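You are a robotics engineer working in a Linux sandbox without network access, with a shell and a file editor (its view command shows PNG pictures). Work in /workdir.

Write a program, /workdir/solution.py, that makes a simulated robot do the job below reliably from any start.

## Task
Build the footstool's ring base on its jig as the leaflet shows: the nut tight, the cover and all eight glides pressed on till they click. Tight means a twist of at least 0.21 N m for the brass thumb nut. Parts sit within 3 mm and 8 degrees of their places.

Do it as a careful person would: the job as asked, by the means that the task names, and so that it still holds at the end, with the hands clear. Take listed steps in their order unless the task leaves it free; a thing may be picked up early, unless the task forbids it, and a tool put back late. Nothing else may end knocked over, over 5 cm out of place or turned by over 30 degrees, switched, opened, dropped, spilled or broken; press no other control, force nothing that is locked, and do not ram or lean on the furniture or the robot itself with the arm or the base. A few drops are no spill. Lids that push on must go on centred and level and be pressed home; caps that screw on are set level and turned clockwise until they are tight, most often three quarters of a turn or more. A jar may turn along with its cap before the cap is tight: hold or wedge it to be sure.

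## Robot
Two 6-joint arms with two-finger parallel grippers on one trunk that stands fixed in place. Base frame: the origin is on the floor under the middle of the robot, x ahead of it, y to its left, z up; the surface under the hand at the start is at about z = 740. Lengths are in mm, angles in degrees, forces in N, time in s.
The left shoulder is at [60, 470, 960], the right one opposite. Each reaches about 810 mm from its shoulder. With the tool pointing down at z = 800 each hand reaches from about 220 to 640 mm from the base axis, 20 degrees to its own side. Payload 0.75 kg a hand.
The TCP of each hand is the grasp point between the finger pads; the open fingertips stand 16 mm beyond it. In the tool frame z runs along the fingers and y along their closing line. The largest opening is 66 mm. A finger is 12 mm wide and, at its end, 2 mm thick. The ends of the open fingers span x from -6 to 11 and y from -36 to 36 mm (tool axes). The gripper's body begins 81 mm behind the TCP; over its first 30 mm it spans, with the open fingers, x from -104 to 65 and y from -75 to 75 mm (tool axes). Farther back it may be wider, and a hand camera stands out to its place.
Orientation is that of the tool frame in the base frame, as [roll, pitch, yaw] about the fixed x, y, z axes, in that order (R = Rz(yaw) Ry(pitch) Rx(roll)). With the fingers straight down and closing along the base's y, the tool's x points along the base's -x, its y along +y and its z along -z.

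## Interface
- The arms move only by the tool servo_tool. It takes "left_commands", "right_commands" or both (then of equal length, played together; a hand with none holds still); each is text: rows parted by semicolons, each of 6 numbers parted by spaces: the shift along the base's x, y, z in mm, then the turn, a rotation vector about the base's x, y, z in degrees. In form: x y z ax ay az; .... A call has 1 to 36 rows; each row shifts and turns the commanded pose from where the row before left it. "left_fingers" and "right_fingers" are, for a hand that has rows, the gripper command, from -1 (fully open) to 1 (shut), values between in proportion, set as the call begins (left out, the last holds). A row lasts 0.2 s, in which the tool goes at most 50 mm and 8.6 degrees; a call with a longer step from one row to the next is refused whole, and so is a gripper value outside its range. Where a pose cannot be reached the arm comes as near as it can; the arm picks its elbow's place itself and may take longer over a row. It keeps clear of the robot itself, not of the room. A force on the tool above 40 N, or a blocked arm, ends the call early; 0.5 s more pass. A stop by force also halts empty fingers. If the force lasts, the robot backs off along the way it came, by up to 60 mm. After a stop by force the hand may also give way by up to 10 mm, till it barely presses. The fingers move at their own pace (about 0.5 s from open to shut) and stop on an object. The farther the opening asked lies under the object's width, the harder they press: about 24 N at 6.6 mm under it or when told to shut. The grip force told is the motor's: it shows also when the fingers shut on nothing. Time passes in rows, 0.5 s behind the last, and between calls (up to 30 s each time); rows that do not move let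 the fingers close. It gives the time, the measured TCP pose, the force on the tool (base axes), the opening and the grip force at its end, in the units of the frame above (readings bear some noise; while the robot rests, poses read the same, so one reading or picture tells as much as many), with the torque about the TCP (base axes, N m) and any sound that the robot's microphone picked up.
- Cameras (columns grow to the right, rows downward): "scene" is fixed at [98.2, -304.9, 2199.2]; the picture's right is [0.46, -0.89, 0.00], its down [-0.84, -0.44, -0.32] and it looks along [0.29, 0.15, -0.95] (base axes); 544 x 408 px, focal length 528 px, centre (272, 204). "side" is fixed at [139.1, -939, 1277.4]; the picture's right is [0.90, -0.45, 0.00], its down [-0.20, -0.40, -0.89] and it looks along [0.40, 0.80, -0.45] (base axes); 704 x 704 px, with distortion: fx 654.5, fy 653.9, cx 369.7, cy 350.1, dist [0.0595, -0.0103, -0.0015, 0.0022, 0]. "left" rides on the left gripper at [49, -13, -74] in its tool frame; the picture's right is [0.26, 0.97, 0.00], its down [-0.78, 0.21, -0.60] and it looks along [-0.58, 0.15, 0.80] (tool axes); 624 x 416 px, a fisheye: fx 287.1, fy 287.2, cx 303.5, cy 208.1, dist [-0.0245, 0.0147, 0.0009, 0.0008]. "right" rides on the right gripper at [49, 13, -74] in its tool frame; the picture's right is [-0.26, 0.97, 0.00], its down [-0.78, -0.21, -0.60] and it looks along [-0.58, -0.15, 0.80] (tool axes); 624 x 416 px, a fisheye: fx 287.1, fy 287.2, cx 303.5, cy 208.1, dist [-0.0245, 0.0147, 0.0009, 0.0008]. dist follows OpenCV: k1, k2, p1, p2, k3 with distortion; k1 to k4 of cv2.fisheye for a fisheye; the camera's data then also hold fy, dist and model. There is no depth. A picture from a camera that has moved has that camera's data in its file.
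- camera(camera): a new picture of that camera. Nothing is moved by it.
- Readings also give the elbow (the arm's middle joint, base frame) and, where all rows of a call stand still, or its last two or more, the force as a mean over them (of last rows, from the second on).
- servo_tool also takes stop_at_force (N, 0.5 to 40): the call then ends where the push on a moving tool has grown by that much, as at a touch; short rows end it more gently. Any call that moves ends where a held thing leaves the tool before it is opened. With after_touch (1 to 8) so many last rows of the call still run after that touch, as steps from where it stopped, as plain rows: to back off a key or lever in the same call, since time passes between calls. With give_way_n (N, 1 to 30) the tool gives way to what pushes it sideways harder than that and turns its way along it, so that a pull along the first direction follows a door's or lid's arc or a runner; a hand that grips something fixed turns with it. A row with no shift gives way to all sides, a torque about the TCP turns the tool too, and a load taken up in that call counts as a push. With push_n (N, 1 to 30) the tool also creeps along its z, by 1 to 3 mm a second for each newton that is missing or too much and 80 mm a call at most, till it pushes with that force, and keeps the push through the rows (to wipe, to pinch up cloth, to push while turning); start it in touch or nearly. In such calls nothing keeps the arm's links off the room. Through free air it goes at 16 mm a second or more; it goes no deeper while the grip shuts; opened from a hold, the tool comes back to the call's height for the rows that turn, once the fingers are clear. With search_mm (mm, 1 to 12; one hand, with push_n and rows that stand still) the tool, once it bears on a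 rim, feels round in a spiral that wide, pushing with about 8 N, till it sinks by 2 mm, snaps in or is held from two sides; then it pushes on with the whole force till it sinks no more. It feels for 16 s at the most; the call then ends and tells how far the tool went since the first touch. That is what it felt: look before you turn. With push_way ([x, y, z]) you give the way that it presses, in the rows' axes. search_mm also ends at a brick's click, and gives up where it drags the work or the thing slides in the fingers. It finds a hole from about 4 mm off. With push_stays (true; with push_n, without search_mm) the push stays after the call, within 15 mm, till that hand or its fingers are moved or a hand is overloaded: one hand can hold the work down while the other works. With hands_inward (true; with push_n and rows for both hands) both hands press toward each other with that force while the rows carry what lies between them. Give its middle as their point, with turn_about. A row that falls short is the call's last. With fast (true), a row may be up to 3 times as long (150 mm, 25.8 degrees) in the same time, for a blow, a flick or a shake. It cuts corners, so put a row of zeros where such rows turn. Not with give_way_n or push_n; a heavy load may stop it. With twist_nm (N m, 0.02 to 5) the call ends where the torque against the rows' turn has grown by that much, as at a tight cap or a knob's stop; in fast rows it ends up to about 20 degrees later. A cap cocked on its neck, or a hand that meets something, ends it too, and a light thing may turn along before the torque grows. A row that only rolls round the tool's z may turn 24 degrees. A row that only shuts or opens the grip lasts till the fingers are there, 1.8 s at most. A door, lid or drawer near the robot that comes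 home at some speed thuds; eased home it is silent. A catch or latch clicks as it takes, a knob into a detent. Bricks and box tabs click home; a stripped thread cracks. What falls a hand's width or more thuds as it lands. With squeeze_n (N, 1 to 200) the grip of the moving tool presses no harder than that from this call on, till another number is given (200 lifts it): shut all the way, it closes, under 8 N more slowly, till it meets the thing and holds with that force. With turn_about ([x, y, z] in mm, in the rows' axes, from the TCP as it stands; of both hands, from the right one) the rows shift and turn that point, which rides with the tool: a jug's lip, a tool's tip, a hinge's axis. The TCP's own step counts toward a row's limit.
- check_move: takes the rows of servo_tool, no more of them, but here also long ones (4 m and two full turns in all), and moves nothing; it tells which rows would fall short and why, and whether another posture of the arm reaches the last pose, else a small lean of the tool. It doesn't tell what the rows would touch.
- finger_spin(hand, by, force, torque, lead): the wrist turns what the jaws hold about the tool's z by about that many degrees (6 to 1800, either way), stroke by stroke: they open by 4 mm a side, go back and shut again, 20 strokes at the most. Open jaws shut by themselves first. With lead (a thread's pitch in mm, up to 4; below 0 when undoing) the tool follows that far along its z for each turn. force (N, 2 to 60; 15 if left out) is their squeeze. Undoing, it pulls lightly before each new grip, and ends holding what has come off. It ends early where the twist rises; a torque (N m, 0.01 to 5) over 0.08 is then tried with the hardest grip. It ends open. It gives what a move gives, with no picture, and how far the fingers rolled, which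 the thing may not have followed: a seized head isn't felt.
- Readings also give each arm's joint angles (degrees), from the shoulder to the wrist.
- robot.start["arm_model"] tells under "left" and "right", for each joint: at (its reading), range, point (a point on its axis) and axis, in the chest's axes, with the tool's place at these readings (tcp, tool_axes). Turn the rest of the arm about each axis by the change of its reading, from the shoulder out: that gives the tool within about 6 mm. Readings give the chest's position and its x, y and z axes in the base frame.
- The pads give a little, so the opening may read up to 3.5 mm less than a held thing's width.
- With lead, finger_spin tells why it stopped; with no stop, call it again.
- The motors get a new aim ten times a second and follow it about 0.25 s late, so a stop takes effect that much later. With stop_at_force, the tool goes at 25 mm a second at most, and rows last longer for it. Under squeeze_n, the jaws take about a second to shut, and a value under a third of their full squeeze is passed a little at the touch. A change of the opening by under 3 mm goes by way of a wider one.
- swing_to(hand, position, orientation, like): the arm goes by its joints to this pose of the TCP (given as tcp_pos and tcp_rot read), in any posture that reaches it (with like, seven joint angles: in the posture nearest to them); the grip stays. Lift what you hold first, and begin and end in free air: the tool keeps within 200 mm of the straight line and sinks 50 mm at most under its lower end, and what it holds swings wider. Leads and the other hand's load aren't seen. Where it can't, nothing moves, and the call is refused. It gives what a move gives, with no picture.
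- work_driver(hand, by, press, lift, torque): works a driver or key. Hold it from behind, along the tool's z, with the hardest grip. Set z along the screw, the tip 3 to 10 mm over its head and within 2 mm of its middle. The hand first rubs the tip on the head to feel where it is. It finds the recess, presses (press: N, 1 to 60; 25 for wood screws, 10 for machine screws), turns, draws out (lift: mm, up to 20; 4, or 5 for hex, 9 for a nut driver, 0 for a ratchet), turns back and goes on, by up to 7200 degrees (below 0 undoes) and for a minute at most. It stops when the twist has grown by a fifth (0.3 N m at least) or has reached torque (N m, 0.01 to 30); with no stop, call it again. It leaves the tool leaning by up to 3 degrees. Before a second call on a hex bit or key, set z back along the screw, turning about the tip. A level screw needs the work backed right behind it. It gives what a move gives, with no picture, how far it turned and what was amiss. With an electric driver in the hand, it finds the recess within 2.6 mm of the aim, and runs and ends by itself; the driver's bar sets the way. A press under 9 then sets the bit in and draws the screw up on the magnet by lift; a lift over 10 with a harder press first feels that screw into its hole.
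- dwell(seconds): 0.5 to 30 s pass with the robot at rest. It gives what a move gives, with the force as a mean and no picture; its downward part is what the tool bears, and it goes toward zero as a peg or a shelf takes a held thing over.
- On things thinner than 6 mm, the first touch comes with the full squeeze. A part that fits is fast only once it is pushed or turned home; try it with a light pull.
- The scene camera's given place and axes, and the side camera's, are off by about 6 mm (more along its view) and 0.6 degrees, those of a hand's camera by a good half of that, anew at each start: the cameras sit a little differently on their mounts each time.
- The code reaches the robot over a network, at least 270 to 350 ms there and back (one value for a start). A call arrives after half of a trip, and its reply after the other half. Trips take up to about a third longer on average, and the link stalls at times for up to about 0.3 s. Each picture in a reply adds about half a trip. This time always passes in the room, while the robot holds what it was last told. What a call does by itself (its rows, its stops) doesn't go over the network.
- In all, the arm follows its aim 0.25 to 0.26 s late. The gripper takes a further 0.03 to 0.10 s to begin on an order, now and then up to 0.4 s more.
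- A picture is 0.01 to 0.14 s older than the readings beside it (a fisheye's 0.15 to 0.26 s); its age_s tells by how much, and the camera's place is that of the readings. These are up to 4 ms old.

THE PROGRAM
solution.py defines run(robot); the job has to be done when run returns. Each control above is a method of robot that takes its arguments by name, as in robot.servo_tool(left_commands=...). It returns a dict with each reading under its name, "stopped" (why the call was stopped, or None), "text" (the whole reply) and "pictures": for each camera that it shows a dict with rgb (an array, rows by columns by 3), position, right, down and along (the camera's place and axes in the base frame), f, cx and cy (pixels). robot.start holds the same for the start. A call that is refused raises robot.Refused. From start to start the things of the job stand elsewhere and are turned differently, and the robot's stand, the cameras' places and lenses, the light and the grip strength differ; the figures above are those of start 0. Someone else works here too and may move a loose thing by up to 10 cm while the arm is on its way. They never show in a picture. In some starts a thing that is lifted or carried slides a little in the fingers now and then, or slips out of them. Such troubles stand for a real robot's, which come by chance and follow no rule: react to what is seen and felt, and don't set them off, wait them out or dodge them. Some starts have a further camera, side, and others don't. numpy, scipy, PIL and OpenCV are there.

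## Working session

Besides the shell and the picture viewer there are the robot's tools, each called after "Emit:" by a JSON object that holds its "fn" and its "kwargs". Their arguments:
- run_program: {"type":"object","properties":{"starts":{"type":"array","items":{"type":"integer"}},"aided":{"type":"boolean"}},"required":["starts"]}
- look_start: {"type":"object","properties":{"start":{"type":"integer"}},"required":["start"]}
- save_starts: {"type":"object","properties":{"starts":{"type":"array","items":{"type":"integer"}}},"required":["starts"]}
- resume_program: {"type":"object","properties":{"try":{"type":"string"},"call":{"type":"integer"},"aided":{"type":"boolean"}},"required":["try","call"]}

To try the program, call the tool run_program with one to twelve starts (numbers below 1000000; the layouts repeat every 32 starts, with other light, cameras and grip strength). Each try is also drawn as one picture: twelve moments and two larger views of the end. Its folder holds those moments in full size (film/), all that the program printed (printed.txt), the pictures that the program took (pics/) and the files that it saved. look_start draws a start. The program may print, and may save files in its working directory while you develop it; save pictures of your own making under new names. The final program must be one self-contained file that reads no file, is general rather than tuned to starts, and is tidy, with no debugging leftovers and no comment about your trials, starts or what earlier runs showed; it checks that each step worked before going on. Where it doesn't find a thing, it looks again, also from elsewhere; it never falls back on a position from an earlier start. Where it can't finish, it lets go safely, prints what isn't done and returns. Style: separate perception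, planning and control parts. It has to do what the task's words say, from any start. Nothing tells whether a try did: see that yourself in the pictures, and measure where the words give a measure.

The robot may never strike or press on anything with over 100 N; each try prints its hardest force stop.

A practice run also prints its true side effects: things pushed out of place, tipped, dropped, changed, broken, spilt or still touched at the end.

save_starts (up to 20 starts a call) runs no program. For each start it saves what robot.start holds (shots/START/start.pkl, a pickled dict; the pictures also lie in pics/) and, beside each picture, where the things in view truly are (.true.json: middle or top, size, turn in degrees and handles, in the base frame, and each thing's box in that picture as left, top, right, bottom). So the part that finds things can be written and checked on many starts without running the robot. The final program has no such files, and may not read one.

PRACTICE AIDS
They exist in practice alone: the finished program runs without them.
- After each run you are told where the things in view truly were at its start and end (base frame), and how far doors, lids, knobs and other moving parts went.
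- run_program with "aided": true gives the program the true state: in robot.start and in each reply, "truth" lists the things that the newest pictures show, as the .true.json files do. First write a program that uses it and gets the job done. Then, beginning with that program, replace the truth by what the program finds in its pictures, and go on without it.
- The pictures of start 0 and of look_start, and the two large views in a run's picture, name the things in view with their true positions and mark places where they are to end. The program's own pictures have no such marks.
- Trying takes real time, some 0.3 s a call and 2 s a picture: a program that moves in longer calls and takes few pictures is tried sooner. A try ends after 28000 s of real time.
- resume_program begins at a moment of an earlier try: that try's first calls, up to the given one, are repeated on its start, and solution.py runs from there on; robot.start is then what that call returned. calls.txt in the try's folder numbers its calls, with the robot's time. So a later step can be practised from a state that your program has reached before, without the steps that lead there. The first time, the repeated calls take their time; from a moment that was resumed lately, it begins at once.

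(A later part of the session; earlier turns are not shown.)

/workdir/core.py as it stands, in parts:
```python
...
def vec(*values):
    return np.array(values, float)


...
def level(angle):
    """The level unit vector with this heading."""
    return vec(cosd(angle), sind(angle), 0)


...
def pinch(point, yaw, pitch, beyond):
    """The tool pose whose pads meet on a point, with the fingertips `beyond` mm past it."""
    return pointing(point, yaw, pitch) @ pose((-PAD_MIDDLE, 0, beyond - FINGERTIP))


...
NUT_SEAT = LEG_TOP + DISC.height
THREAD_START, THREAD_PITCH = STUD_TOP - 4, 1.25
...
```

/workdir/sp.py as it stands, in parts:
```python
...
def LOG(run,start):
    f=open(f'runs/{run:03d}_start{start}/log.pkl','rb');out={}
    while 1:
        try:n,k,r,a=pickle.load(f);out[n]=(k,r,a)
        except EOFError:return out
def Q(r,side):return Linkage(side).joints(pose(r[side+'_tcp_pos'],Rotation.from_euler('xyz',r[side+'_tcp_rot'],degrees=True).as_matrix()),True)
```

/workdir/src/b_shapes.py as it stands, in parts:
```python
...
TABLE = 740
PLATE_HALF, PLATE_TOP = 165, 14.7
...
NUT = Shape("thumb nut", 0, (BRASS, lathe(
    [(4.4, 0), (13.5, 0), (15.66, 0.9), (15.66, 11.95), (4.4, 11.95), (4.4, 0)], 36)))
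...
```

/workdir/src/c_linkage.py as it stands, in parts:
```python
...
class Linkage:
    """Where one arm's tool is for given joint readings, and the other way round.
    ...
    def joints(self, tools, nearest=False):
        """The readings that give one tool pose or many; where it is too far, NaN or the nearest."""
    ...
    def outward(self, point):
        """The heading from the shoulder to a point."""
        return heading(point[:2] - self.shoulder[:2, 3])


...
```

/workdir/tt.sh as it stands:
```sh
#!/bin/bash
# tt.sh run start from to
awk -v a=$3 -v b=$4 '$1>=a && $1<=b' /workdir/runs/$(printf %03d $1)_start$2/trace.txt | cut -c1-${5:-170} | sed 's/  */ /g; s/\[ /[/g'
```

```bash
cd /workdir; ./tt.sh 27 0 15 75 | grep -v "track\|identify" | head -30; echo; ./tt.sh 27 0 585 612 | grep -v "track"; python3 - <<'E'
from sp import *
np.set_printoptions(precision=0)
for st,a,b in((0,592,606),(11,618,642)):
  L=LOG(27,st)
  for n in range(a,b):
    if n in L:
        k,r,aims=L[n];s=[x for x in('left','right') if x+'_commands' in k][0]
        print(n,s[0],np.array(r[s+'_tcp_pos']),np.array(r[s+'_tcp_rot']),'F',np.array(r[s+'_contact_force']),r[s+'_width'],Q(r,s),'prev aim',aims[s][0][:3,3])
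E
```

```text
40 bearings [563.1 -20.8 740. ] 5 [('hub', 142, -244, 40, 11, 0), ('gli', 52, -431, 7, 8, 1), ('gli', -174, -400, 5, 8, 1), ('gli', -171, -286, 7, 4, 1), ('gli', -180, -2
40 STEP 1 bringing the jig within reach
40 CARRY glide [-40. -184.4 11.3] 84 False
46 inspected | true [-40. -184. 11.] t85 y-173.0 err [-0.2 -0.2 0.1] tilt 85
48 confirmed | true [-40. -184. 11.] t85 y-173.0 err [0.5 0.6 0. ] tilt 85
48 grip right glide 20 32 21 [22. 48. 76. 22. 54. 87.]
54 gripped 20.8 23.9 [-0.9 -0.1 -0.4 -0.2 0.1 0.4]
55 put right [-83. -317.1 19.9] 90 0
57 in hand True | true [-87. -315. 35.] t91 y-135.0 err [0.2 0.7 -0.5] tilt 90
62 SLIDE 190 [-113.3 -20. 0. ]
64 grip right jig 20 38 24 [43. 40. 75. 19. 57. 111.]
70 gripped 23.8 24.4 [0.1 -0.1 -0.7 0. 0. -0.2]

601 !! None None [('right hand out of reach, approached as far as the arm can', "row 1 (row 1: the arm would meet the robot's body; short by 7.0 mm and 1.0 degrees)")]
601 TROUBLE move the right arm was at the end of its reach
601 SLIDE 179.5029017773109 [0. -0. 0.]
602 !! None None [('right hand out of reach, approached as far as the arm can', "row 1 (row 1: the arm would meet the robot's body; short by 29.0 mm and 3.0 degrees)")
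602 TROUBLE slide_jig the right arm was at the end of its reach
602 SLIDE 179.5029017773109 [0. -0. 0.]
603 !! None stopped in row 8 (right hand): the force on the tool passed its limit at 40 N (the readings are from after the stop) (hand on the robot's body); the comman
603 TROUBLE slide_jig the right arm was stopped in row 8 (right hand): the force on the tool passed its limit at 40 N (the readings are from after the stop) (hand on the 
603 SLIDE 179.5029017773109 [0. -0. 0.]
609 jig at [-188.3 13.9 -2. 0. -0.8 0.3]
609 TROUBLE slide_jig the jig has moved
592 r [316. -56. 832.] [177. -18.  99.] F [-20.  -6. -10.] 23.2 [ 54.  28.  98.  17.  40. 124.] prev aim [359. -63. 862.]
593 r [322. -55. 832.] [178. -18.  99.] F [-23.  -9.  -9.] 23.3 [ 53.  28.  97.  17.  41. 123.] prev aim [366. -62. 862.]
594 r [322. -54. 832.] [178. -18.  99.] F [-30. -15.  -6.] 23.2 [ 53.  29.  96.  17.  43. 123.] prev aim [374. -61. 863.]
595 r [322. -54. 832.] [178. -18.  99.] F [-32. -15.  -4.] 23.2 [ 53.  29.  96.  17.  43. 123.] prev aim [382. -63. 864.]
596 r [322. -54. 832.] [178. -18.  99.] F [-31. -12.  -3.] 23.2 [ 53.  29.  96.  17.  43. 123.] prev aim [392. -68. 866.]
597 r [322. -55. 832.] [179. -18.  99.] F [-4.  3. -1.] 23.2 [ 53.  29.  96.  17.  43. 123.] prev aim [402. -73. 868.]
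598 r [322. -55. 832.] [179. -18.  99.] F [-2.  7. -1.] 23.2 [ 53.  29.  96.  17.  43. 123.] prev aim [412. -78. 871.]
599 r [304. -45. 831.] [-179.  -17.  100.] F [  8. -10.  13.] 24.0 [ 55.  30.  95.  18.  45. 123.] prev aim [422. -84. 873.]
600 r [274. -34. 821.] [-178.  -16.  103.] F [ 8. -1.  5.] 40.1 [ 58.  31.  95.  18.  45. 123.] prev aim [325. -50. 846.]
601 r [253. -31. 819.] [-175.  -15.  105.] F [ 7. -8.  3.] 40.9 [ 61.  31.  94.  19.  49. 123.] prev aim [325. -50. 846.]
602 r [225. -23. 817.] [-174.  -15.  107.] F [ 4. -2.  2.] 65.7 [ 64.  32.  94.  19.  50. 124.] prev aim [287. -37. 849.]
603 r [217. -21. 821.] [-171.  -10.  105.] F [0. 2. 1.] 65.7 [ 65.  33.  90.  16.  56. 131.] prev aim [287. -37. 849.]
604 r [302. -51. 875.] [178. -18.  93.] F [0. 1. 3.] 65.7 [ 56.  22.  98.  13.  45. 135.] prev aim [219. -15. 834.]
618 l [302.  74. 881.] [177.  -9.  76.] F [-4.  5.  1.] 66.0 [ 62.  30.  82.  -9.  73. -39.] prev aim [306. 135. 946.]
620 l [303.  74. 881.] [177. -10.  76.] F [-6.  7. -1.] 38.0 [ 62.  30.  81.  -9.  74. -39.] prev aim [307.  70. 890.]
621 l [305.  78. 852.] [177.  -9.  76.] F [-0. -1.  2.] 38.0 [ 62.  32.  85.  -9.  69. -39.] prev aim [307.  70. 890.]
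622 l [305.  79. 846.] [177. -10.  76.] F [ 1. -1.  2.] 38.0 [ 62.  33.  85.  -9.  68. -39.] prev aim [308.  77. 857.]
623 l [305.  80. 837.] [177.  -9.  76.] F [ 0. -2.  1.] 38.0 [ 61.  33.  86.  -9.  66. -39.] prev aim [308.  79. 851.]
624 l [305.  81. 833.] [177.  -9.  76.] F [-0. -1.  3.] 38.0 [ 61.  33.  86.  -9.  66. -39.] prev aim [308.  79. 842.]
625 l [306.  81. 833.] [177.  -9.  76.] F [-1.  2.  3.] 23.6 [ 61.  33.  86.  -9.  66. -39.] prev aim [309.  81. 837.]
626 l [306.  81. 833.] [178. -10.  75.] F [-9. 10. -1.] 23.1 [ 61.  34.  85.  -9.  67. -40.] prev aim [309.  81. 837.]
627 l [306.  81. 833.] [178. -10.  75.] F [-11.   9.  -6.] 23.1 [ 61.  34.  85.  -9.  67. -40.] prev aim [316.  74. 845.]
628 l [306.  81. 833.] [178. -10.  75.] F [-17.  16.  -8.] 23.1 [ 61.  34.  85.  -9.  67. -40.] prev aim [328.  75. 854.]
629 l [308.  80. 834.] [178. -10.  75.] F [-18.  13.  -9.] 23.0 [ 61.  34.  85.  -9.  67. -40.] prev aim [337.  78. 856.]
630 l [311.  78. 834.] [178.  -9.  75.] F [-18.  11. -10.] 23.1 [ 61.  34.  85.  -8.  66. -41.] prev aim [345.  80. 859.]
631 l [317.  78. 836.] [178.  -9.  75.] F [-20.  12.  -9.] 23.1 [ 60.  34.  84.  -9.  67. -41.] prev aim [353.  83. 860.]
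632 l [321.  76. 835.] [178.  -9.  75.] F [-24.  14.  -8.] 23.0 [ 60.  35.  82.  -8.  67. -42.] prev aim [362.  84. 861.]
633 l [322.  76. 835.] [178.  -9.  75.] F [-30.  20.  -5.] 23.0 [ 60.  35.  82.  -8.  68. -42.] prev aim [370.  84. 862.]
634 l [322.  76. 835.] [178.  -9.  75.] F [-32.  17.  -4.] 23.0 [ 60.  36.  81.  -8.  69. -42.] prev aim [378.  85. 863.]
635 l [320.  76. 834.] [179.  -9.  75.] F [ 2. -2. -1.] 23.1 [ 60.  36.  81.  -8.  69. -42.] prev aim [386.  89. 864.]
636 l [320.  76. 834.] [179.  -9.  75.] F [ 1. -2. -0.] 23.1 [ 60.  36.  81.  -8.  69. -42.] prev aim [323.  71. 846.]
637 l [320.  76. 834.] [179.  -9.  75.] F [-1. -1. -1.] 38.4 [ 60.  36.  81.  -8.  69. -42.] prev aim [323.  71. 846.]
638 l [320.  73. 865.] [179. -10.  75.] F [ 0. -1. -4.] 38.4 [ 60.  34.  78.  -8.  74. -42.] prev aim [323.  71. 846.]
639 l [320.  76. 886.] [177.   0.  76.] F [ 6. -9. -1.] 65.9 [ 57.  26.  86.  -2.  65. -46.] prev aim [322.  65. 887.]
641 l [321.  76. 886.] [177.   0.  76.] F [ 3. -5. -2.] 37.7 [ 57.  26.  86.  -2.  65. -46.] prev aim [324.  74. 902.]
```

View /workdir/runs/027_start11/film.png

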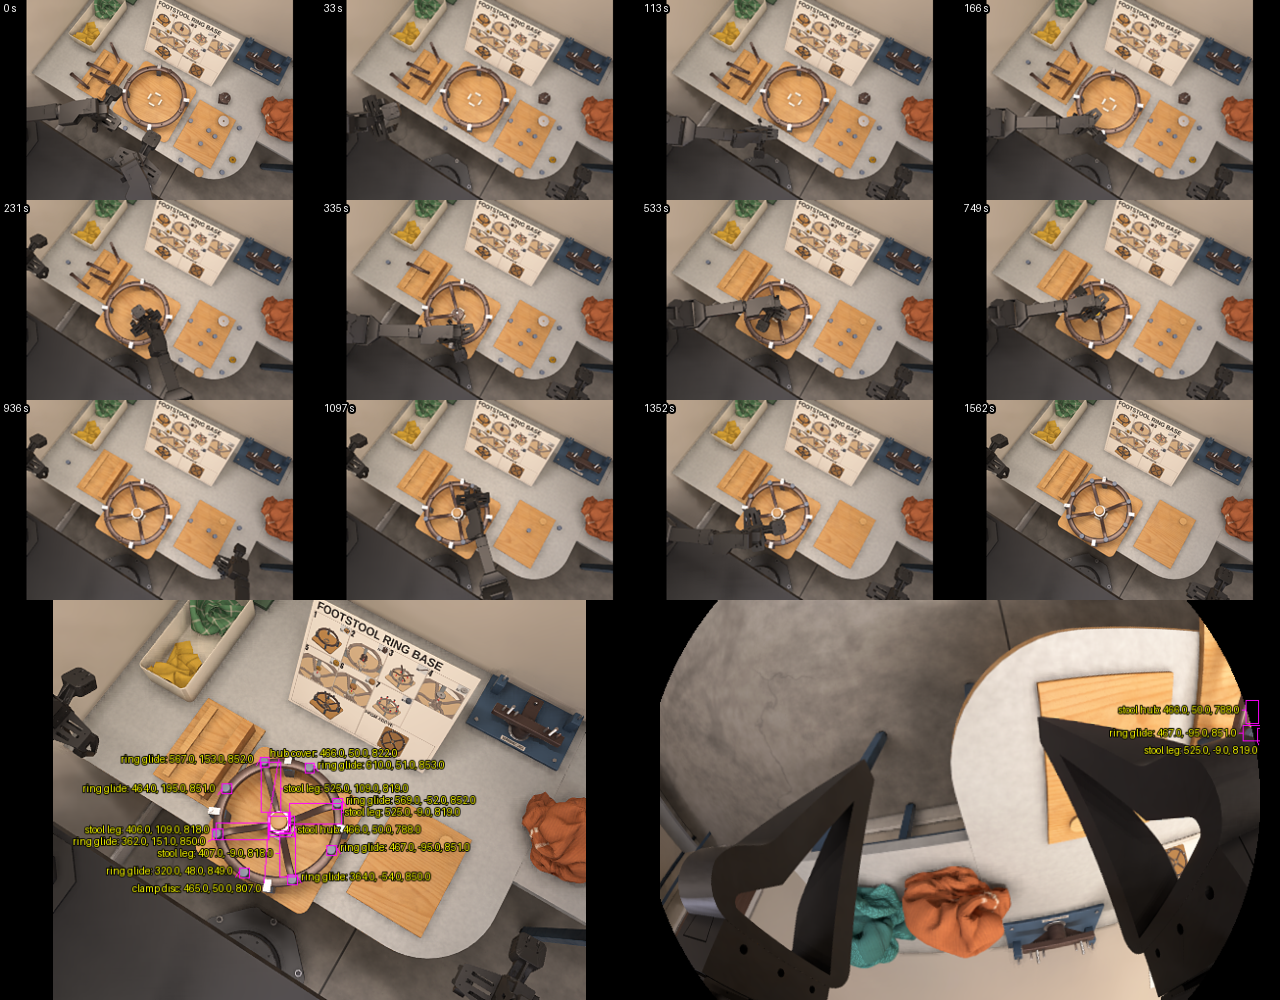

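```bash
cd /workdir && cat src/c_linkage.py; grep -n "PLATE_HALF\|PLATE_TOP\|TRAY = \|RACK = " -A1 src/b_shapes.py | head -50; grep -h SLIDE runs/02[57]_*/trace.txt | grep -v "0. *-\?0. *0."; python3 - <<'E'
from sp import *
K=Linkage('left')
for r in (560,570,580,588,592,596,600,604,608):
    out=[]
    for h in (THREAD_START+8,THREAD_START,NUT_SEAT):
        p=vec(60,470,TABLE+PLATE_TOP+h+NUT.height/2)+level(-45)*r
        out.append(K.joints(pinch(p,K.outward(p),0,3.5))[1:3])
    print(r,out)
E
```

```text
# ======================================================================================
# Kinematics
# ======================================================================================

class Linkage:
    """Where one arm's tool is for given joint readings, and the other way round.

    `errors` holds what the readings miss: the zeros of the six joints, the shoulder's
    shift and lean, the lengths of the two long links, and a step of the tool."""

    SPREAD = np.r_[1.2, 1.2, 1.2, 2.5, 2.5, 2.5, 7, 5, 4, 0.4, 0.7, 1.5, 1.5,
                   0.7, 0.7, 0.7, 0.25, 0.25, 0.25]
    LOW = vec(-120, -60, 24, -160, 10, -168)
    HIGH = vec(120, 69.3, 160, 160, 121, 168)
    SWEEP = vec(9, 9, 6, 3, 3.5, 1.5)  # about how far the hand moves for a degree of each joint
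    CRANK = np.degrees(np.arctan2(60, 300))

    def __init__(self, side, errors=None):
        self.side, self.sign = side, 1 if side == "right" else -1
        self.errors = e = np.zeros(len(self.SPREAD)) if errors is None else errors
        self.shoulder = pose(vec(60, -470 * self.sign, 960) + e[6:9], rot([e[9], e[10], 0]))
        self.upper, self.fore = np.hypot(60, 300) + e[11], 300 + e[12]
        self.hand = nudged(pose(199.7 * UP), e[13:19])

    def frames(self, joints):
        """The frames behind the six joints."""
        q = joints + self.errors[:6]
        elbow = self.upper * vec(sind(self.CRANK), 0, cosd(self.CRANK))
        offsets = (0 * UP, 0 * UP, elbow, self.fore * UP, 0 * UP, 0 * UP)
        links = [pose(at, rot(axis * a)) for at, axis, a in zip(offsets, self.axes(), q)]
        return np.array(list(itertools.accumulate([self.shoulder] + links, np.matmul))[1:])

    def axes(self):
        roll = self.sign * UP
        return np.array([roll, EY, EY, roll, EY, roll])

    def tool(self, joints):
        return self.frames(joints)[-1] @ self.hand

    def jacobian(self, joints, point):
        """The step of a point that rides on the tool, for one degree of each joint."""
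        frames = self.frames(joints)
        axes = np.einsum("nij,nj->ni", frames[:, :3, :3], self.axes())
        return np.c_[np.radians(np.cross(axes, point - frames[:, :3, 3])), axes].T

    def joints(self, tools, nearest=False):
        """The readings that give one tool pose or many; where it is too far, NaN or the nearest."""
        wrists = inverse(self.shoulder) @ tools @ inverse(self.hand)
        x, y, z = np.moveaxis(wrists[..., :3, 3], -1, 0)
        upper, fore = self.upper, self.fore
        cosine = (x * x + y * y + z * z - upper ** 2 - fore ** 2) / (2 * upper * fore)
        bend = np.arccos(np.where(np.abs(cosine) <= 1, cosine, 1 if nearest else np.nan))
        swing = np.arctan2(y, x)
        lean = (np.arctan2(np.hypot(x, y), z)
                - np.arctan2(fore * np.sin(bend), upper + fore * np.cos(bend)))
        a, b, c = np.moveaxis(wrists[..., :3, :3], (-2, -1), (0, 1))
        a, b = np.cos(swing) * a + np.sin(swing) * b, np.cos(swing) * b - np.sin(swing) * a
        slope = lean + bend
        a, c = np.cos(slope) * a - np.sin(slope) * c, np.cos(slope) * c + np.sin(slope) * a
        angles = (self.sign * swing, lean, bend, self.sign * np.arctan2(b[2], a[2]),
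                  np.arccos(np.clip(c[2], -1, 1)), self.sign * np.arctan2(c[1], -c[0]))
        crank = vec(0, -self.CRANK, self.CRANK, 0, 0, 0)
        return np.degrees(np.stack(angles, -1)) + crank - self.errors[:6]

    def allows(self, joints, leeway=0):
        return ((joints > self.LOW - leeway) & (joints < self.HIGH + leeway)).all(-1)

    def reach(self, points):
        return norm(points[..., :2] - self.shoulder[:2, 3])

    def outward(self, point):
        """The heading from the shoulder to a point."""
        return heading(point[:2] - self.shoulder[:2, 3])


def pointing(position, yaw, pitch=0, spin=0):
    """A tool pose: fingers down, closing across `yaw`, then pitched toward `yaw`."""
    return pose(position, rot(UP * yaw) @ rot(EY * (180 - pitch)) @ rot(UP * spin))
6:PLATE_HALF, PLATE_TOP = 165, 14.7
7-RING_RADIUS, RING_BOTTOM, RING_TOP, PIN_TOP = 145, 79.4, 95, 114
--
80:    bar = ((25.65, PLATE_TOP), (36, PLATE_TOP), (36, 25.8), (28.4, 25.8), (25.65, 21.5))
81:    plate = rounded(PLATE_HALF, PLATE_HALF, 25, 7)
82-    return [
--
86:        (WOOD, hull([(x, y, z) for x, y in plate for z in (0, PLATE_TOP)])),
87:        (BLUE, *fourfold(box((132, 170), (-11.7, 11.7), (PLATE_TOP, RING_BOTTOM)), POST_ANGLE)),
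88-        (PLAIN, *fourfold(box((142, 170), (-8.7, 8.7), (RING_TOP, 98.7)), POST_ANGLE)),
--
94:TRAY = Shape("tray", 180, (WOOD, box((-139.7, 139.7), (-104.7, 104.7), (0, 9))))
95:RACK = Shape("rack", 360, (WOOD, box((-129.5, 129.5), (-95, 95), (0, 9))),
96-             (PLAIN, box((-115, 115), (-73, -42.4), (9, 56.8)),
--
98:BOARDS = {JIG: (PLATE_HALF, PLATE_HALF, PLATE_TOP), TRAY: TRAY.high, RACK: (*RACK.high[:2], 9)}
99-LEAFLET = Shape("leaflet", 360, (PLAIN, hull([
58 SLIDE 152 [-57.4  30.5   0. ]
62 SLIDE 190 [-113.3  -20.     0. ]
57 SLIDE 152 [-57.4  30.5   0. ]
97 SLIDE 152 [-26.5  14.1   0. ]
57 SLIDE 164 [-100.9   28.9    0. ]
56 SLIDE 185 [-74.7  -6.5   0. ]
56 SLIDE 152 [-17.7   9.4   0. ]
560 [array([50.21, 51.18]), array([50.69, 51.82]), array([51.14, 52.33])]
570 [array([53.28, 45.28]), array([53.7 , 46.01]), array([54.1 , 46.58])]
580 [array([56.95, 38.14]), array([57.28, 39.04]), array([57.61, 39.74])]
588 [array([60.77, 30.66]), array([60.93, 31.87]), array([61.14, 32.79])]
592 [array([63.36, 25.53]), array([63.33, 27.13]), array([63.41, 28.29])]
596 [array([67.72, 16.83]), array([66.84, 20.14]), array([66.54, 22.07])]
600 [array([nan, nan]), array([nan, nan]), array([nan, nan])]
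604 [array([nan, nan]), array([nan, nan]), array([nan, nan])]
608 [array([nan, nan]), array([nan, nan]), array([nan, nan])]
```

```bash
cd /workdir && grep "SLIDE\|jig at" runs/027_*/trace.txt | cut -c10-130; python3 - <<'E'
from sp import *
for st,ns in((0,(596,597,598,599)),(11,(634,635))):
  L=LOG(27,st)
  for n in ns:
    k,r,a=L[n];print(n,k,{x:y for x,y in r.items() if not x.startswith(('left_','right_','chest'))})
keys={}
for f in glob.glob('runs/02[5-7]_start*'):
    for n,(k,r,a) in LOG(int(f[5:8]),int(f.split('start')[1])).items():
        for x,y in r.items():
            if not x.startswith(('left_','right_','chest','time')) and y:keys.setdefault((x,re.sub(r'[\d.]+','#',str(y))[:230]),[]).append((f[5:],n))
for k,v in keys.items():print(len(v),v[0],k)
E
```

```text
start0/trace.txt:62 SLIDE 190 [-113.3  -20.     0. ]
start0/trace.txt:97   jig at [-131.9  -12.6   -1.7   -0.    -0.6   -0.1]
start0/trace.txt:576 SLIDE -175.2423943713732 [ 0. -0.  0.]
start0/trace.txt:601 SLIDE 179.5029017773109 [ 0. -0.  0.]
start0/trace.txt:602 SLIDE 179.5029017773109 [ 0. -0.  0.]
start0/trace.txt:603 SLIDE 179.5029017773109 [ 0. -0.  0.]
start0/trace.txt:609   jig at [-188.3   13.9   -2.     0.    -0.8    0.3]
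start1/trace.txt:57 SLIDE 152 [-57.4  30.5   0. ]
start1/trace.txt:87   jig at [-58.2  29.1  -0.1  -0.1   0.1   0.1]
start1/trace.txt:636 SLIDE 154.23344464054875 [0. 0. 0.]
start1/trace.txt:664   jig at [ 1.7  5.6 -0.1 -0.1  0.2  2.4]
start10/trace.txt:97 SLIDE 152 [-26.5  14.1   0. ]
start10/trace.txt:123   jig at [-26.6  12.8  -0.2   0.    0.3   0.3]
start11/trace.txt:57 SLIDE 164 [-100.9   28.9    0. ]
start11/trace.txt:92   jig at [-112.4   30.4   -1.5    0.1   -0.5    0.2]
start11/trace.txt:617 SLIDE 164.97300415566176 [0. 0. 0.]
start11/trace.txt:638 SLIDE 165.599353741281 [0. 0. 0.]
start11/trace.txt:658 SLIDE 163.9362500160199 [0. 0. 0.]
start11/trace.txt:682   jig at [-97.5  26.5  -1.2  -0.   -0.5   0.8]
start11/trace.txt:682 SLIDE 163.8922892731295 [0. 0. 0.]
start11/trace.txt:702 SLIDE 164.02693558085355 [0. 0. 0.]
start11/trace.txt:726   jig at [-98.   26.6  -1.6   0.   -0.4   0.7]
start11/trace.txt:726 SLIDE 164.0578518640076 [0. 0. 0.]
start14/trace.txt:56 SLIDE 185 [-74.7  -6.5   0. ]
start14/trace.txt:87   jig at [-77.2  -6.9   0.7  -0.    0.1  -0.6]
start6/trace.txt:56 SLIDE 152 [-17.7   9.4   0. ]
start6/trace.txt:81   jig at [-16.5   8.5   0.5  -0.    0.2   0.1]
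596 {'right_commands': '4.943 -2.587 1.150 0.156 -0.284 -0.561;4.943 -2.587 1.150 0.156 -0.284 -0.561'} {'stopped': None, 'time': 1306.7, "right joints allow a turn about the tool's z of": [50.0, -290.0]}
597 {'right_commands': '4.905 -2.711 1.179 0.151 -0.288 -0.564;4.905 -2.711 1.179 0.151 -0.288 -0.564'} {'stopped': None, 'time': 1308.5, "right joints allow a turn about the tool's z of": [50.0, -290.0]}
598 {'right_commands': '4.862 -2.904 1.267 0.161 -0.308 -0.589;4.862 -2.904 1.267 0.161 -0.308 -0.589'} {'stopped': None, 'time': 1309.7, "right joints allow a turn about the tool's z of": [50.0, -290.0]}
599 {'right_commands': '-24.031 8.558 -6.765 -1.084 1.513 2.593;-24.031 8.558 -6.765 -1.084 1.513 2.593;-24.031 8.558 -6.765 -1.084 1.513 2.593;-24.031 8.558 -6.765 -1.084 1.513 2.593'} {'stopped': None, 'time': 1311.4, "right joints allow a turn about the tool's z of": [50.0, -290.0]}
634 {'left_commands': '4.102 1.892 0.878 -0.116 -0.270 0.333;4.102 1.892 0.878 -0.116 -0.270 0.333'} {'stopped': None, 'time': 1388.0, "left joints allow a turn about the tool's z of": [130.0, -210.0]}
635 {'left_commands': '4.063 1.991 0.913 -0.116 -0.277 0.337;4.063 1.991 0.913 -0.116 -0.277 0.337'} {'stopped': 'stopped in row 2 (left hand): the force on the tool passed its limit at 40 N (the readings are from after the stop); the commanded pose is now the measured one', 'time': 1389.6, "left joints allow a turn about the tool's z of": [130.0, -210.0], 'stops so far': '1, the hardest at 40 N', 'stopped in row 2 (left hand)': 'the force on the tool passed its limit at 40 N (the readings are from after the stop); the commanded pose is now the measured one'}
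3850 ('027_start10', 1) ("left joints allow a turn about the tool's z of", '[#, -#]')
3729 ('027_start10', 2) ("right joints allow a turn about the tool's z of", '[#, -#]')
3 ('027_start10', 134) ('stopped', 'stopped in row # (right hand): the held thing left the tool; the commanded pose is now the measured one')
3 ('027_start10', 134) ('heard', 'thud')
1 ('027_start10', 134) ('stopped in row 14 (right hand)', 'the held thing left the tool; the commanded pose is now the measured one')
9 ('027_start10', 191) ('the right tool went since the first touch', '[-#, -#, -#]')
1 ('025_start8', 210) ('the left tool went since the first touch', '[-#, #, #]')
12 ('025_start8', 274) ('stopped', 'stopped in row # (left hand): the torque grew by the amount asked; the commanded pose is now the measured one')
1 ('025_start8', 274) ('stopped in row 34 (left hand)', 'the torque grew by the amount asked; the commanded pose is now the measured one')
111 ('025_start8', 304) ('heard', 'snap')
3 ('027_start0', 165) ('stopped', 'stopped in row # (left hand): it sank and bears again, or is held from two sides; the commanded pose is now the measured one')
1 ('027_start0', 165) ('the left tool went since the first touch', '[-#, #, -#]')
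3 ('027_start0', 165) ('stopped in row 2 (left hand)', 'it sank and bears again, or is held from two sides; the commanded pose is now the measured one')
1 ('027_start0', 211) ('right hand out of reach, approached as far as the arm can', 'row # (row #: joint # at its end (# is at the shoulder); short by # mm and # degrees)')
1 ('027_start0', 358) ('stopped', 'stopped in row # (right hand): the torque grew by the amount asked; the commanded pose is now the measured one')
1 ('027_start0', 358) ('stopped in row 3 (right hand)', 'the torque grew by the amount asked; the commanded pose is now the measured one')
8 ('027_start0', 389) ('stopped', 'stopped in row # (right hand): it sank and bears again, or is held from two sides; the commanded pose is now the measured one')
1 ('027_start0', 389) ('the right tool went since the first touch', '[-#, #, -#]')
8 ('027_start0', 389) ('stopped in row 2 (right hand)', 'it sank and bears again, or is held from two sides; the commanded pose is now the measured one')
2 ('027_start0', 601) ('right hand out of reach, approached as far as the arm can', "row # (row #: the arm would meet the robot's body; short by # mm and # degrees)")
1 ('027_start0', 603) ('stopped', "stopped in row # (right hand): the force on the tool passed its limit at # N (the readings are from after the stop) (hand on the robot's body); the commanded pose is now the measured one")
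593 ('027_start0', 603) ('stops so far', '#, the hardest at # N')
1 ('027_start0', 603) ('stopped in row 8 (right hand)', "the force on the tool passed its limit at # N (the readings are from after the stop) (hand on the robot's body); the commanded pose is now the measured one")
15 ('027_start6', 201) ("left joints allow a turn about the tool's z of", '[#, #]')
2 ('027_start6', 258) ('stopped in row 9 (right hand)', 'the held thing left the tool; the commanded pose is now the measured one')
6 ('027_start6', 350) ('stopped in row 3 (left hand)', 'the torque grew by the amount asked; the commanded pose is now the measured one')
1 ('025_start1', 209) ('left hand out of reach, approached as far as the arm can', 'row # (row #: joint # at its end (# is at the shoulder); short by # mm and # degrees)')
2 ('025_start1', 462) ('right hand out of reach, approached as far as the arm can', 'row # (row #: the arm is stretched; short by # mm and # degrees)')
1 ('025_start1', 537) ('the right tool went since the first touch', '[#, #, #]')
3 ('025_start1', 569) ('heard', 'pop')
8 ('025_start1', 698) ('stopped', 'stopped in row # (left hand): the force on the tool passed its limit at # N (the readings are from after the stop); the commanded pose is now the measured one')
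7 ('025_start1', 698) ('stopped in row 2 (left hand)', 'the force on the tool passed its limit at # N (the readings are from after the stop); the commanded pose is now the measured one')
2 ('025_start1', 751) ('left hand out of reach, approached as far as the arm can', "row # (row #: the arm can't take that pose from this posture; short by # mm and # degrees)")
4 ('025_start9', 248) ('stopped in row 4 (left hand)', 'the torque grew by the amount asked; the commanded pose is now the measured one')
2 ('025_start2', 145) ('the left tool went since the first touch', '[-#, -#, -#]')
1 ('025_start5', 130) ('stopped', 'stopped in row # (left hand): the held thing left the tool; the commanded pose is now the measured one')
1 ('025_start5', 130) ('stopped in row 3 (left hand)', 'the held thing left the tool; the commanded pose is now the measured one')
1 ('025_start5', 144) ('stopped in row 1 (left hand)', 'the force on the tool passed its limit at # N (the readings are from after the stop); the commanded pose is now the measured one')
1 ('027_start1', 320) ('stopped in row 7 (left hand)', 'the torque grew by the amount asked; the commanded pose is now the measured one')
```

```bash
cd /workdir && ./tt.sh 27 14 87 330 | grep "STEP\|CARRY\|grip \|put\|hand over" | head -40; echo; ./tt.sh 27 10 230 480 | grep "STEP\|CARRY\|grip \|put\|hand over" | head -42; echo;  ./tt.sh 27 12 39 80 | grep -v track; grep -n "^def rot\b\|^def turning\|^def ramp\|^def wrap\|^def centred" -A4 src/*.py | cut -d- -f3- | head -40
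```

```text
87 STEP 2 the hub into its nest
87 CARRY hub [235.2 -281.6 34. ] 1 True
89 grip right hub 33 66 55 [14. 69. 33. -4. 45. 4.]
97 put right [-77.1 -7.1 15.4] 0 11
107 STEP 3 a leg onto its pins
107 CARRY leg [-55.5 298.9 42.2] 1 False
116 grip left leg 5 27.4 16.4 [23. 31. 99. 7. 50. 108.]
123 put left [-91.1 8.5 54.9] 0 19
135 STEP 4 a leg onto its pins
135 CARRY leg [4.7 298.6 41.4] 0 True
137 grip left leg 45 27.4 16.4 [5. 42. 92. 59. 58. 56.]
144 put left [-62.5 -21.2 55.2] 0 19
156 STEP 5 a leg onto its pins
156 CARRY leg [64.3 299. 43. ] 1 True
159 grip left leg 15 27.4 16.4 [14. 49. 64. 18. 65. 96.]
167 put left [-11.6 480.2 6.6] 19 0
174 CARRY leg [-78.5 480.3 9.6] 19 False
182 grip left leg 5 27.4 16.4 [2. 25. 117. 0. 34. 3.]
189 put left [-11.6 480.2 6.6] 19 0
196 CARRY leg [-80.8 480.9 10.2] 19 False
204 grip left leg 5 27.4 16.4 [2. 25. 118. -0. 33. 4.]
211 put left [-11.6 480.2 6.6] 19 0
218 CARRY leg [-80.1 480.5 9.6] 19 False
226 grip left leg 5 27.4 16.4 [2. 25. 118. 0. 32. 2.]
233 put left [-11.6 480.2 6.6] 19 0
240 CARRY leg [-80. 480.2 9.9] 19 False
248 grip left leg 5 27.4 16.4 [2. 25. 118. 0. 33. 3.]
255 put left [-11.6 480.2 6.6] 19 0
262 CARRY leg [-80.8 481.2 9.7] 19 False
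270 grip left leg 4 27.4 16.4 [2. 25. 118. 0. 34. 2.]
277 put left [-11.6 480.2 6.6] 19 0
284 CARRY leg [-79.5 480.2 10.2] 19 False
292 grip left leg 5 27.4 16.4 [2. 25. 118. 1. 33. 2.]
299 put left [-11.6 480.2 6.6] 19 0
306 CARRY leg [-79.9 480.5 10.1] 19 False
314 grip left leg 5 27.4 16.4 [2. 25. 118. -0. 33. 3.]
321 put left [-11.6 480.2 6.6] 19 0
328 CARRY leg [-78.4 480.9 10.2] 19 False

235 STEP 5 a leg onto its pins
235 CARRY leg [133.6 364.5 16.4] 24 True
237 grip left leg 1 27.4 16.4 [9. 53. 61. -1. 68. -141.]
244 put left [-15.5 24. 55.1] 0 19
256 STEP 6 a leg onto its pins
256 CARRY leg [-171.3 343.9 11.9] 159 True
258 grip left leg 17 27.4 16.4 [1. 15. 143. 34. 30. 51.]
265 hand over left [40. 24. 111. 126. 61. 113.]
269 grip right leg 91 27.4 16.4 [35. 29. 100. 121. 58. 119.]
278 put right [59.1 -293.4 15.6] 19 0
286 CARRY leg [-1.8 -327.1 18.4] 19 False
294 grip right leg 5 27.4 16.4 [22. 31. 105. 2. 38. -12.]
301 put right [59.1 -293.4 15.6] 19 0
308 CARRY leg [0.4 -327.8 18. ] 19 False
316 grip right leg 5 27.4 16.4 [21. 31. 105. 3. 39. -12.]
323 put right [59.1 -293.4 15.6] 19 0
330 CARRY leg [-0.4 -328.1 18.1] 19 False
338 grip right leg 5 27.4 16.4 [22. 31. 105. 2. 39. -12.]
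345 put right [59.1 -293.4 15.6] 19 0
352 CARRY leg [0.6 -327.1 19. ] 19 False
360 grip right leg 5 27.4 16.4 [21. 31. 105. 2. 39. -12.]
367 put right [59.1 -293.4 15.6] 19 0
374 CARRY leg [-0.3 -328. 17.9] 19 False
382 grip right leg 6 27.4 16.4 [21. 30. 105. 3. 38. -13.]
390 put right [59.1 -293.4 15.6] 19 0
397 CARRY leg [-1.5 -328.8 17.9] 19 False
405 grip right leg 5 27.4 16.4 [21. 30. 105. 2. 38. -12.]
412 put right [59.1 -293.4 15.6] 19 0
419 CARRY leg [0.1 -327.7 17.4] 19 False
427 grip right leg 5 27.4 16.4 [21. 31. 104. 2. 39. -12.]
434 put right [59.1 -293.4 15.6] 19 0
441 CARRY leg [1.5 -327.4 18.6] 19 False
449 grip right leg 6 27.4 16.4 [21. 31. 105. 3. 38. -12.]
456 put right [59.1 -293.4 15.6] 19 0
463 CARRY leg [-0.2 -328.6 18.8] 19 False
471 grip right leg 5 27.4 16.4 [21. 31. 105. 3. 38. -12.]
479 put right [59.1 -293.4 15.6] 19 0

40 bearings [512.6 118.8 740. ] 5 [('hub', 153, -267, 38, 8, 0), ('gli', -179, -252, 7, 10, 1), ('gli', -61, -456, 7, 8, 1), ('gli', -199, -140, 7, 4, 1), ('gli', -122, -
40 STEP 1 bringing the jig within reach
40 STEP 2 the hub into its nest
40 CARRY hub [153.8 -267.1 38.4] 8 False
46 identify hub 3 0.61 0.60 n336 [153.1 -267.5 39.5] 8
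46 inspected | true [154. -268. 39.] t9 y-43.0 err [-0.9 0.5 0.5] tilt 8
48 confirmed | true [154. -268. 39.] t9 y-43.0 err [0.9 1.3 -0.3] tilt 9
48 grip right hub 37 66 55 [30. 57. 57. -11. 29. -155.]
54 gripped 54.9 33.2 [0.2 0.5 0.1 0. -0.3 0.1]
55 lay down
59 TROUBLE carry the hub lay badly in the hand
59 CARRY hub [-62.3 -335.7 53.1] 15 False
65 identify hub 3 0.70 0.65 n292 [-58.4 -333.7 43.9] 0
65 inspected | true [-58. -334. 43.] t0 y154.0 err [-0.4 0.3 0.9] tilt 0
67 confirmed | true [-58. -334. 43.] t0 y154.0 err [0.8 0.3 0.3] tilt 0
67 grip right hub 9 66 55 [38. 35. 92. -12. 49. -96.]
73 gripped 54.5 32.8 [-0.3 0. -0.3 0.1 0. -0.2]
74 lay down
78 TROUBLE carry the hub lay badly in the hand
78 CARRY hub [-63.7 -336.5 45.8] 1 False
src/a_geometry.py:62:def wrap(angle, period=360):
    return (angle + period / 2) % period - period / 2


def angle_between(a, b):

src/a_geometry.py:70:def rot(turn):
    """The rotation matrix of a rotation vector."""
    return cv2.Rodrigues(np.radians(np.asarray(turn, float)))[0]



src/a_geometry.py:112:def turning(turn, about=(0, 0, 0)):
    return pose(about, rot(turn)) @ pose(-np.asarray(about))


def tilt_of(frame):

src/b_shapes.py:139:def centred(shape, middle, rotation=np.eye(3)):
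    return Thing(shape, pose(middle, rotation) @ pose(-shape.middle))


def floor_under(points, things):

src/f_parts.py:8:def ramp(values, low, high):
    return np.clip((values - low) / (high - low), 0, 1)


def colour_maps(picture, white):
```

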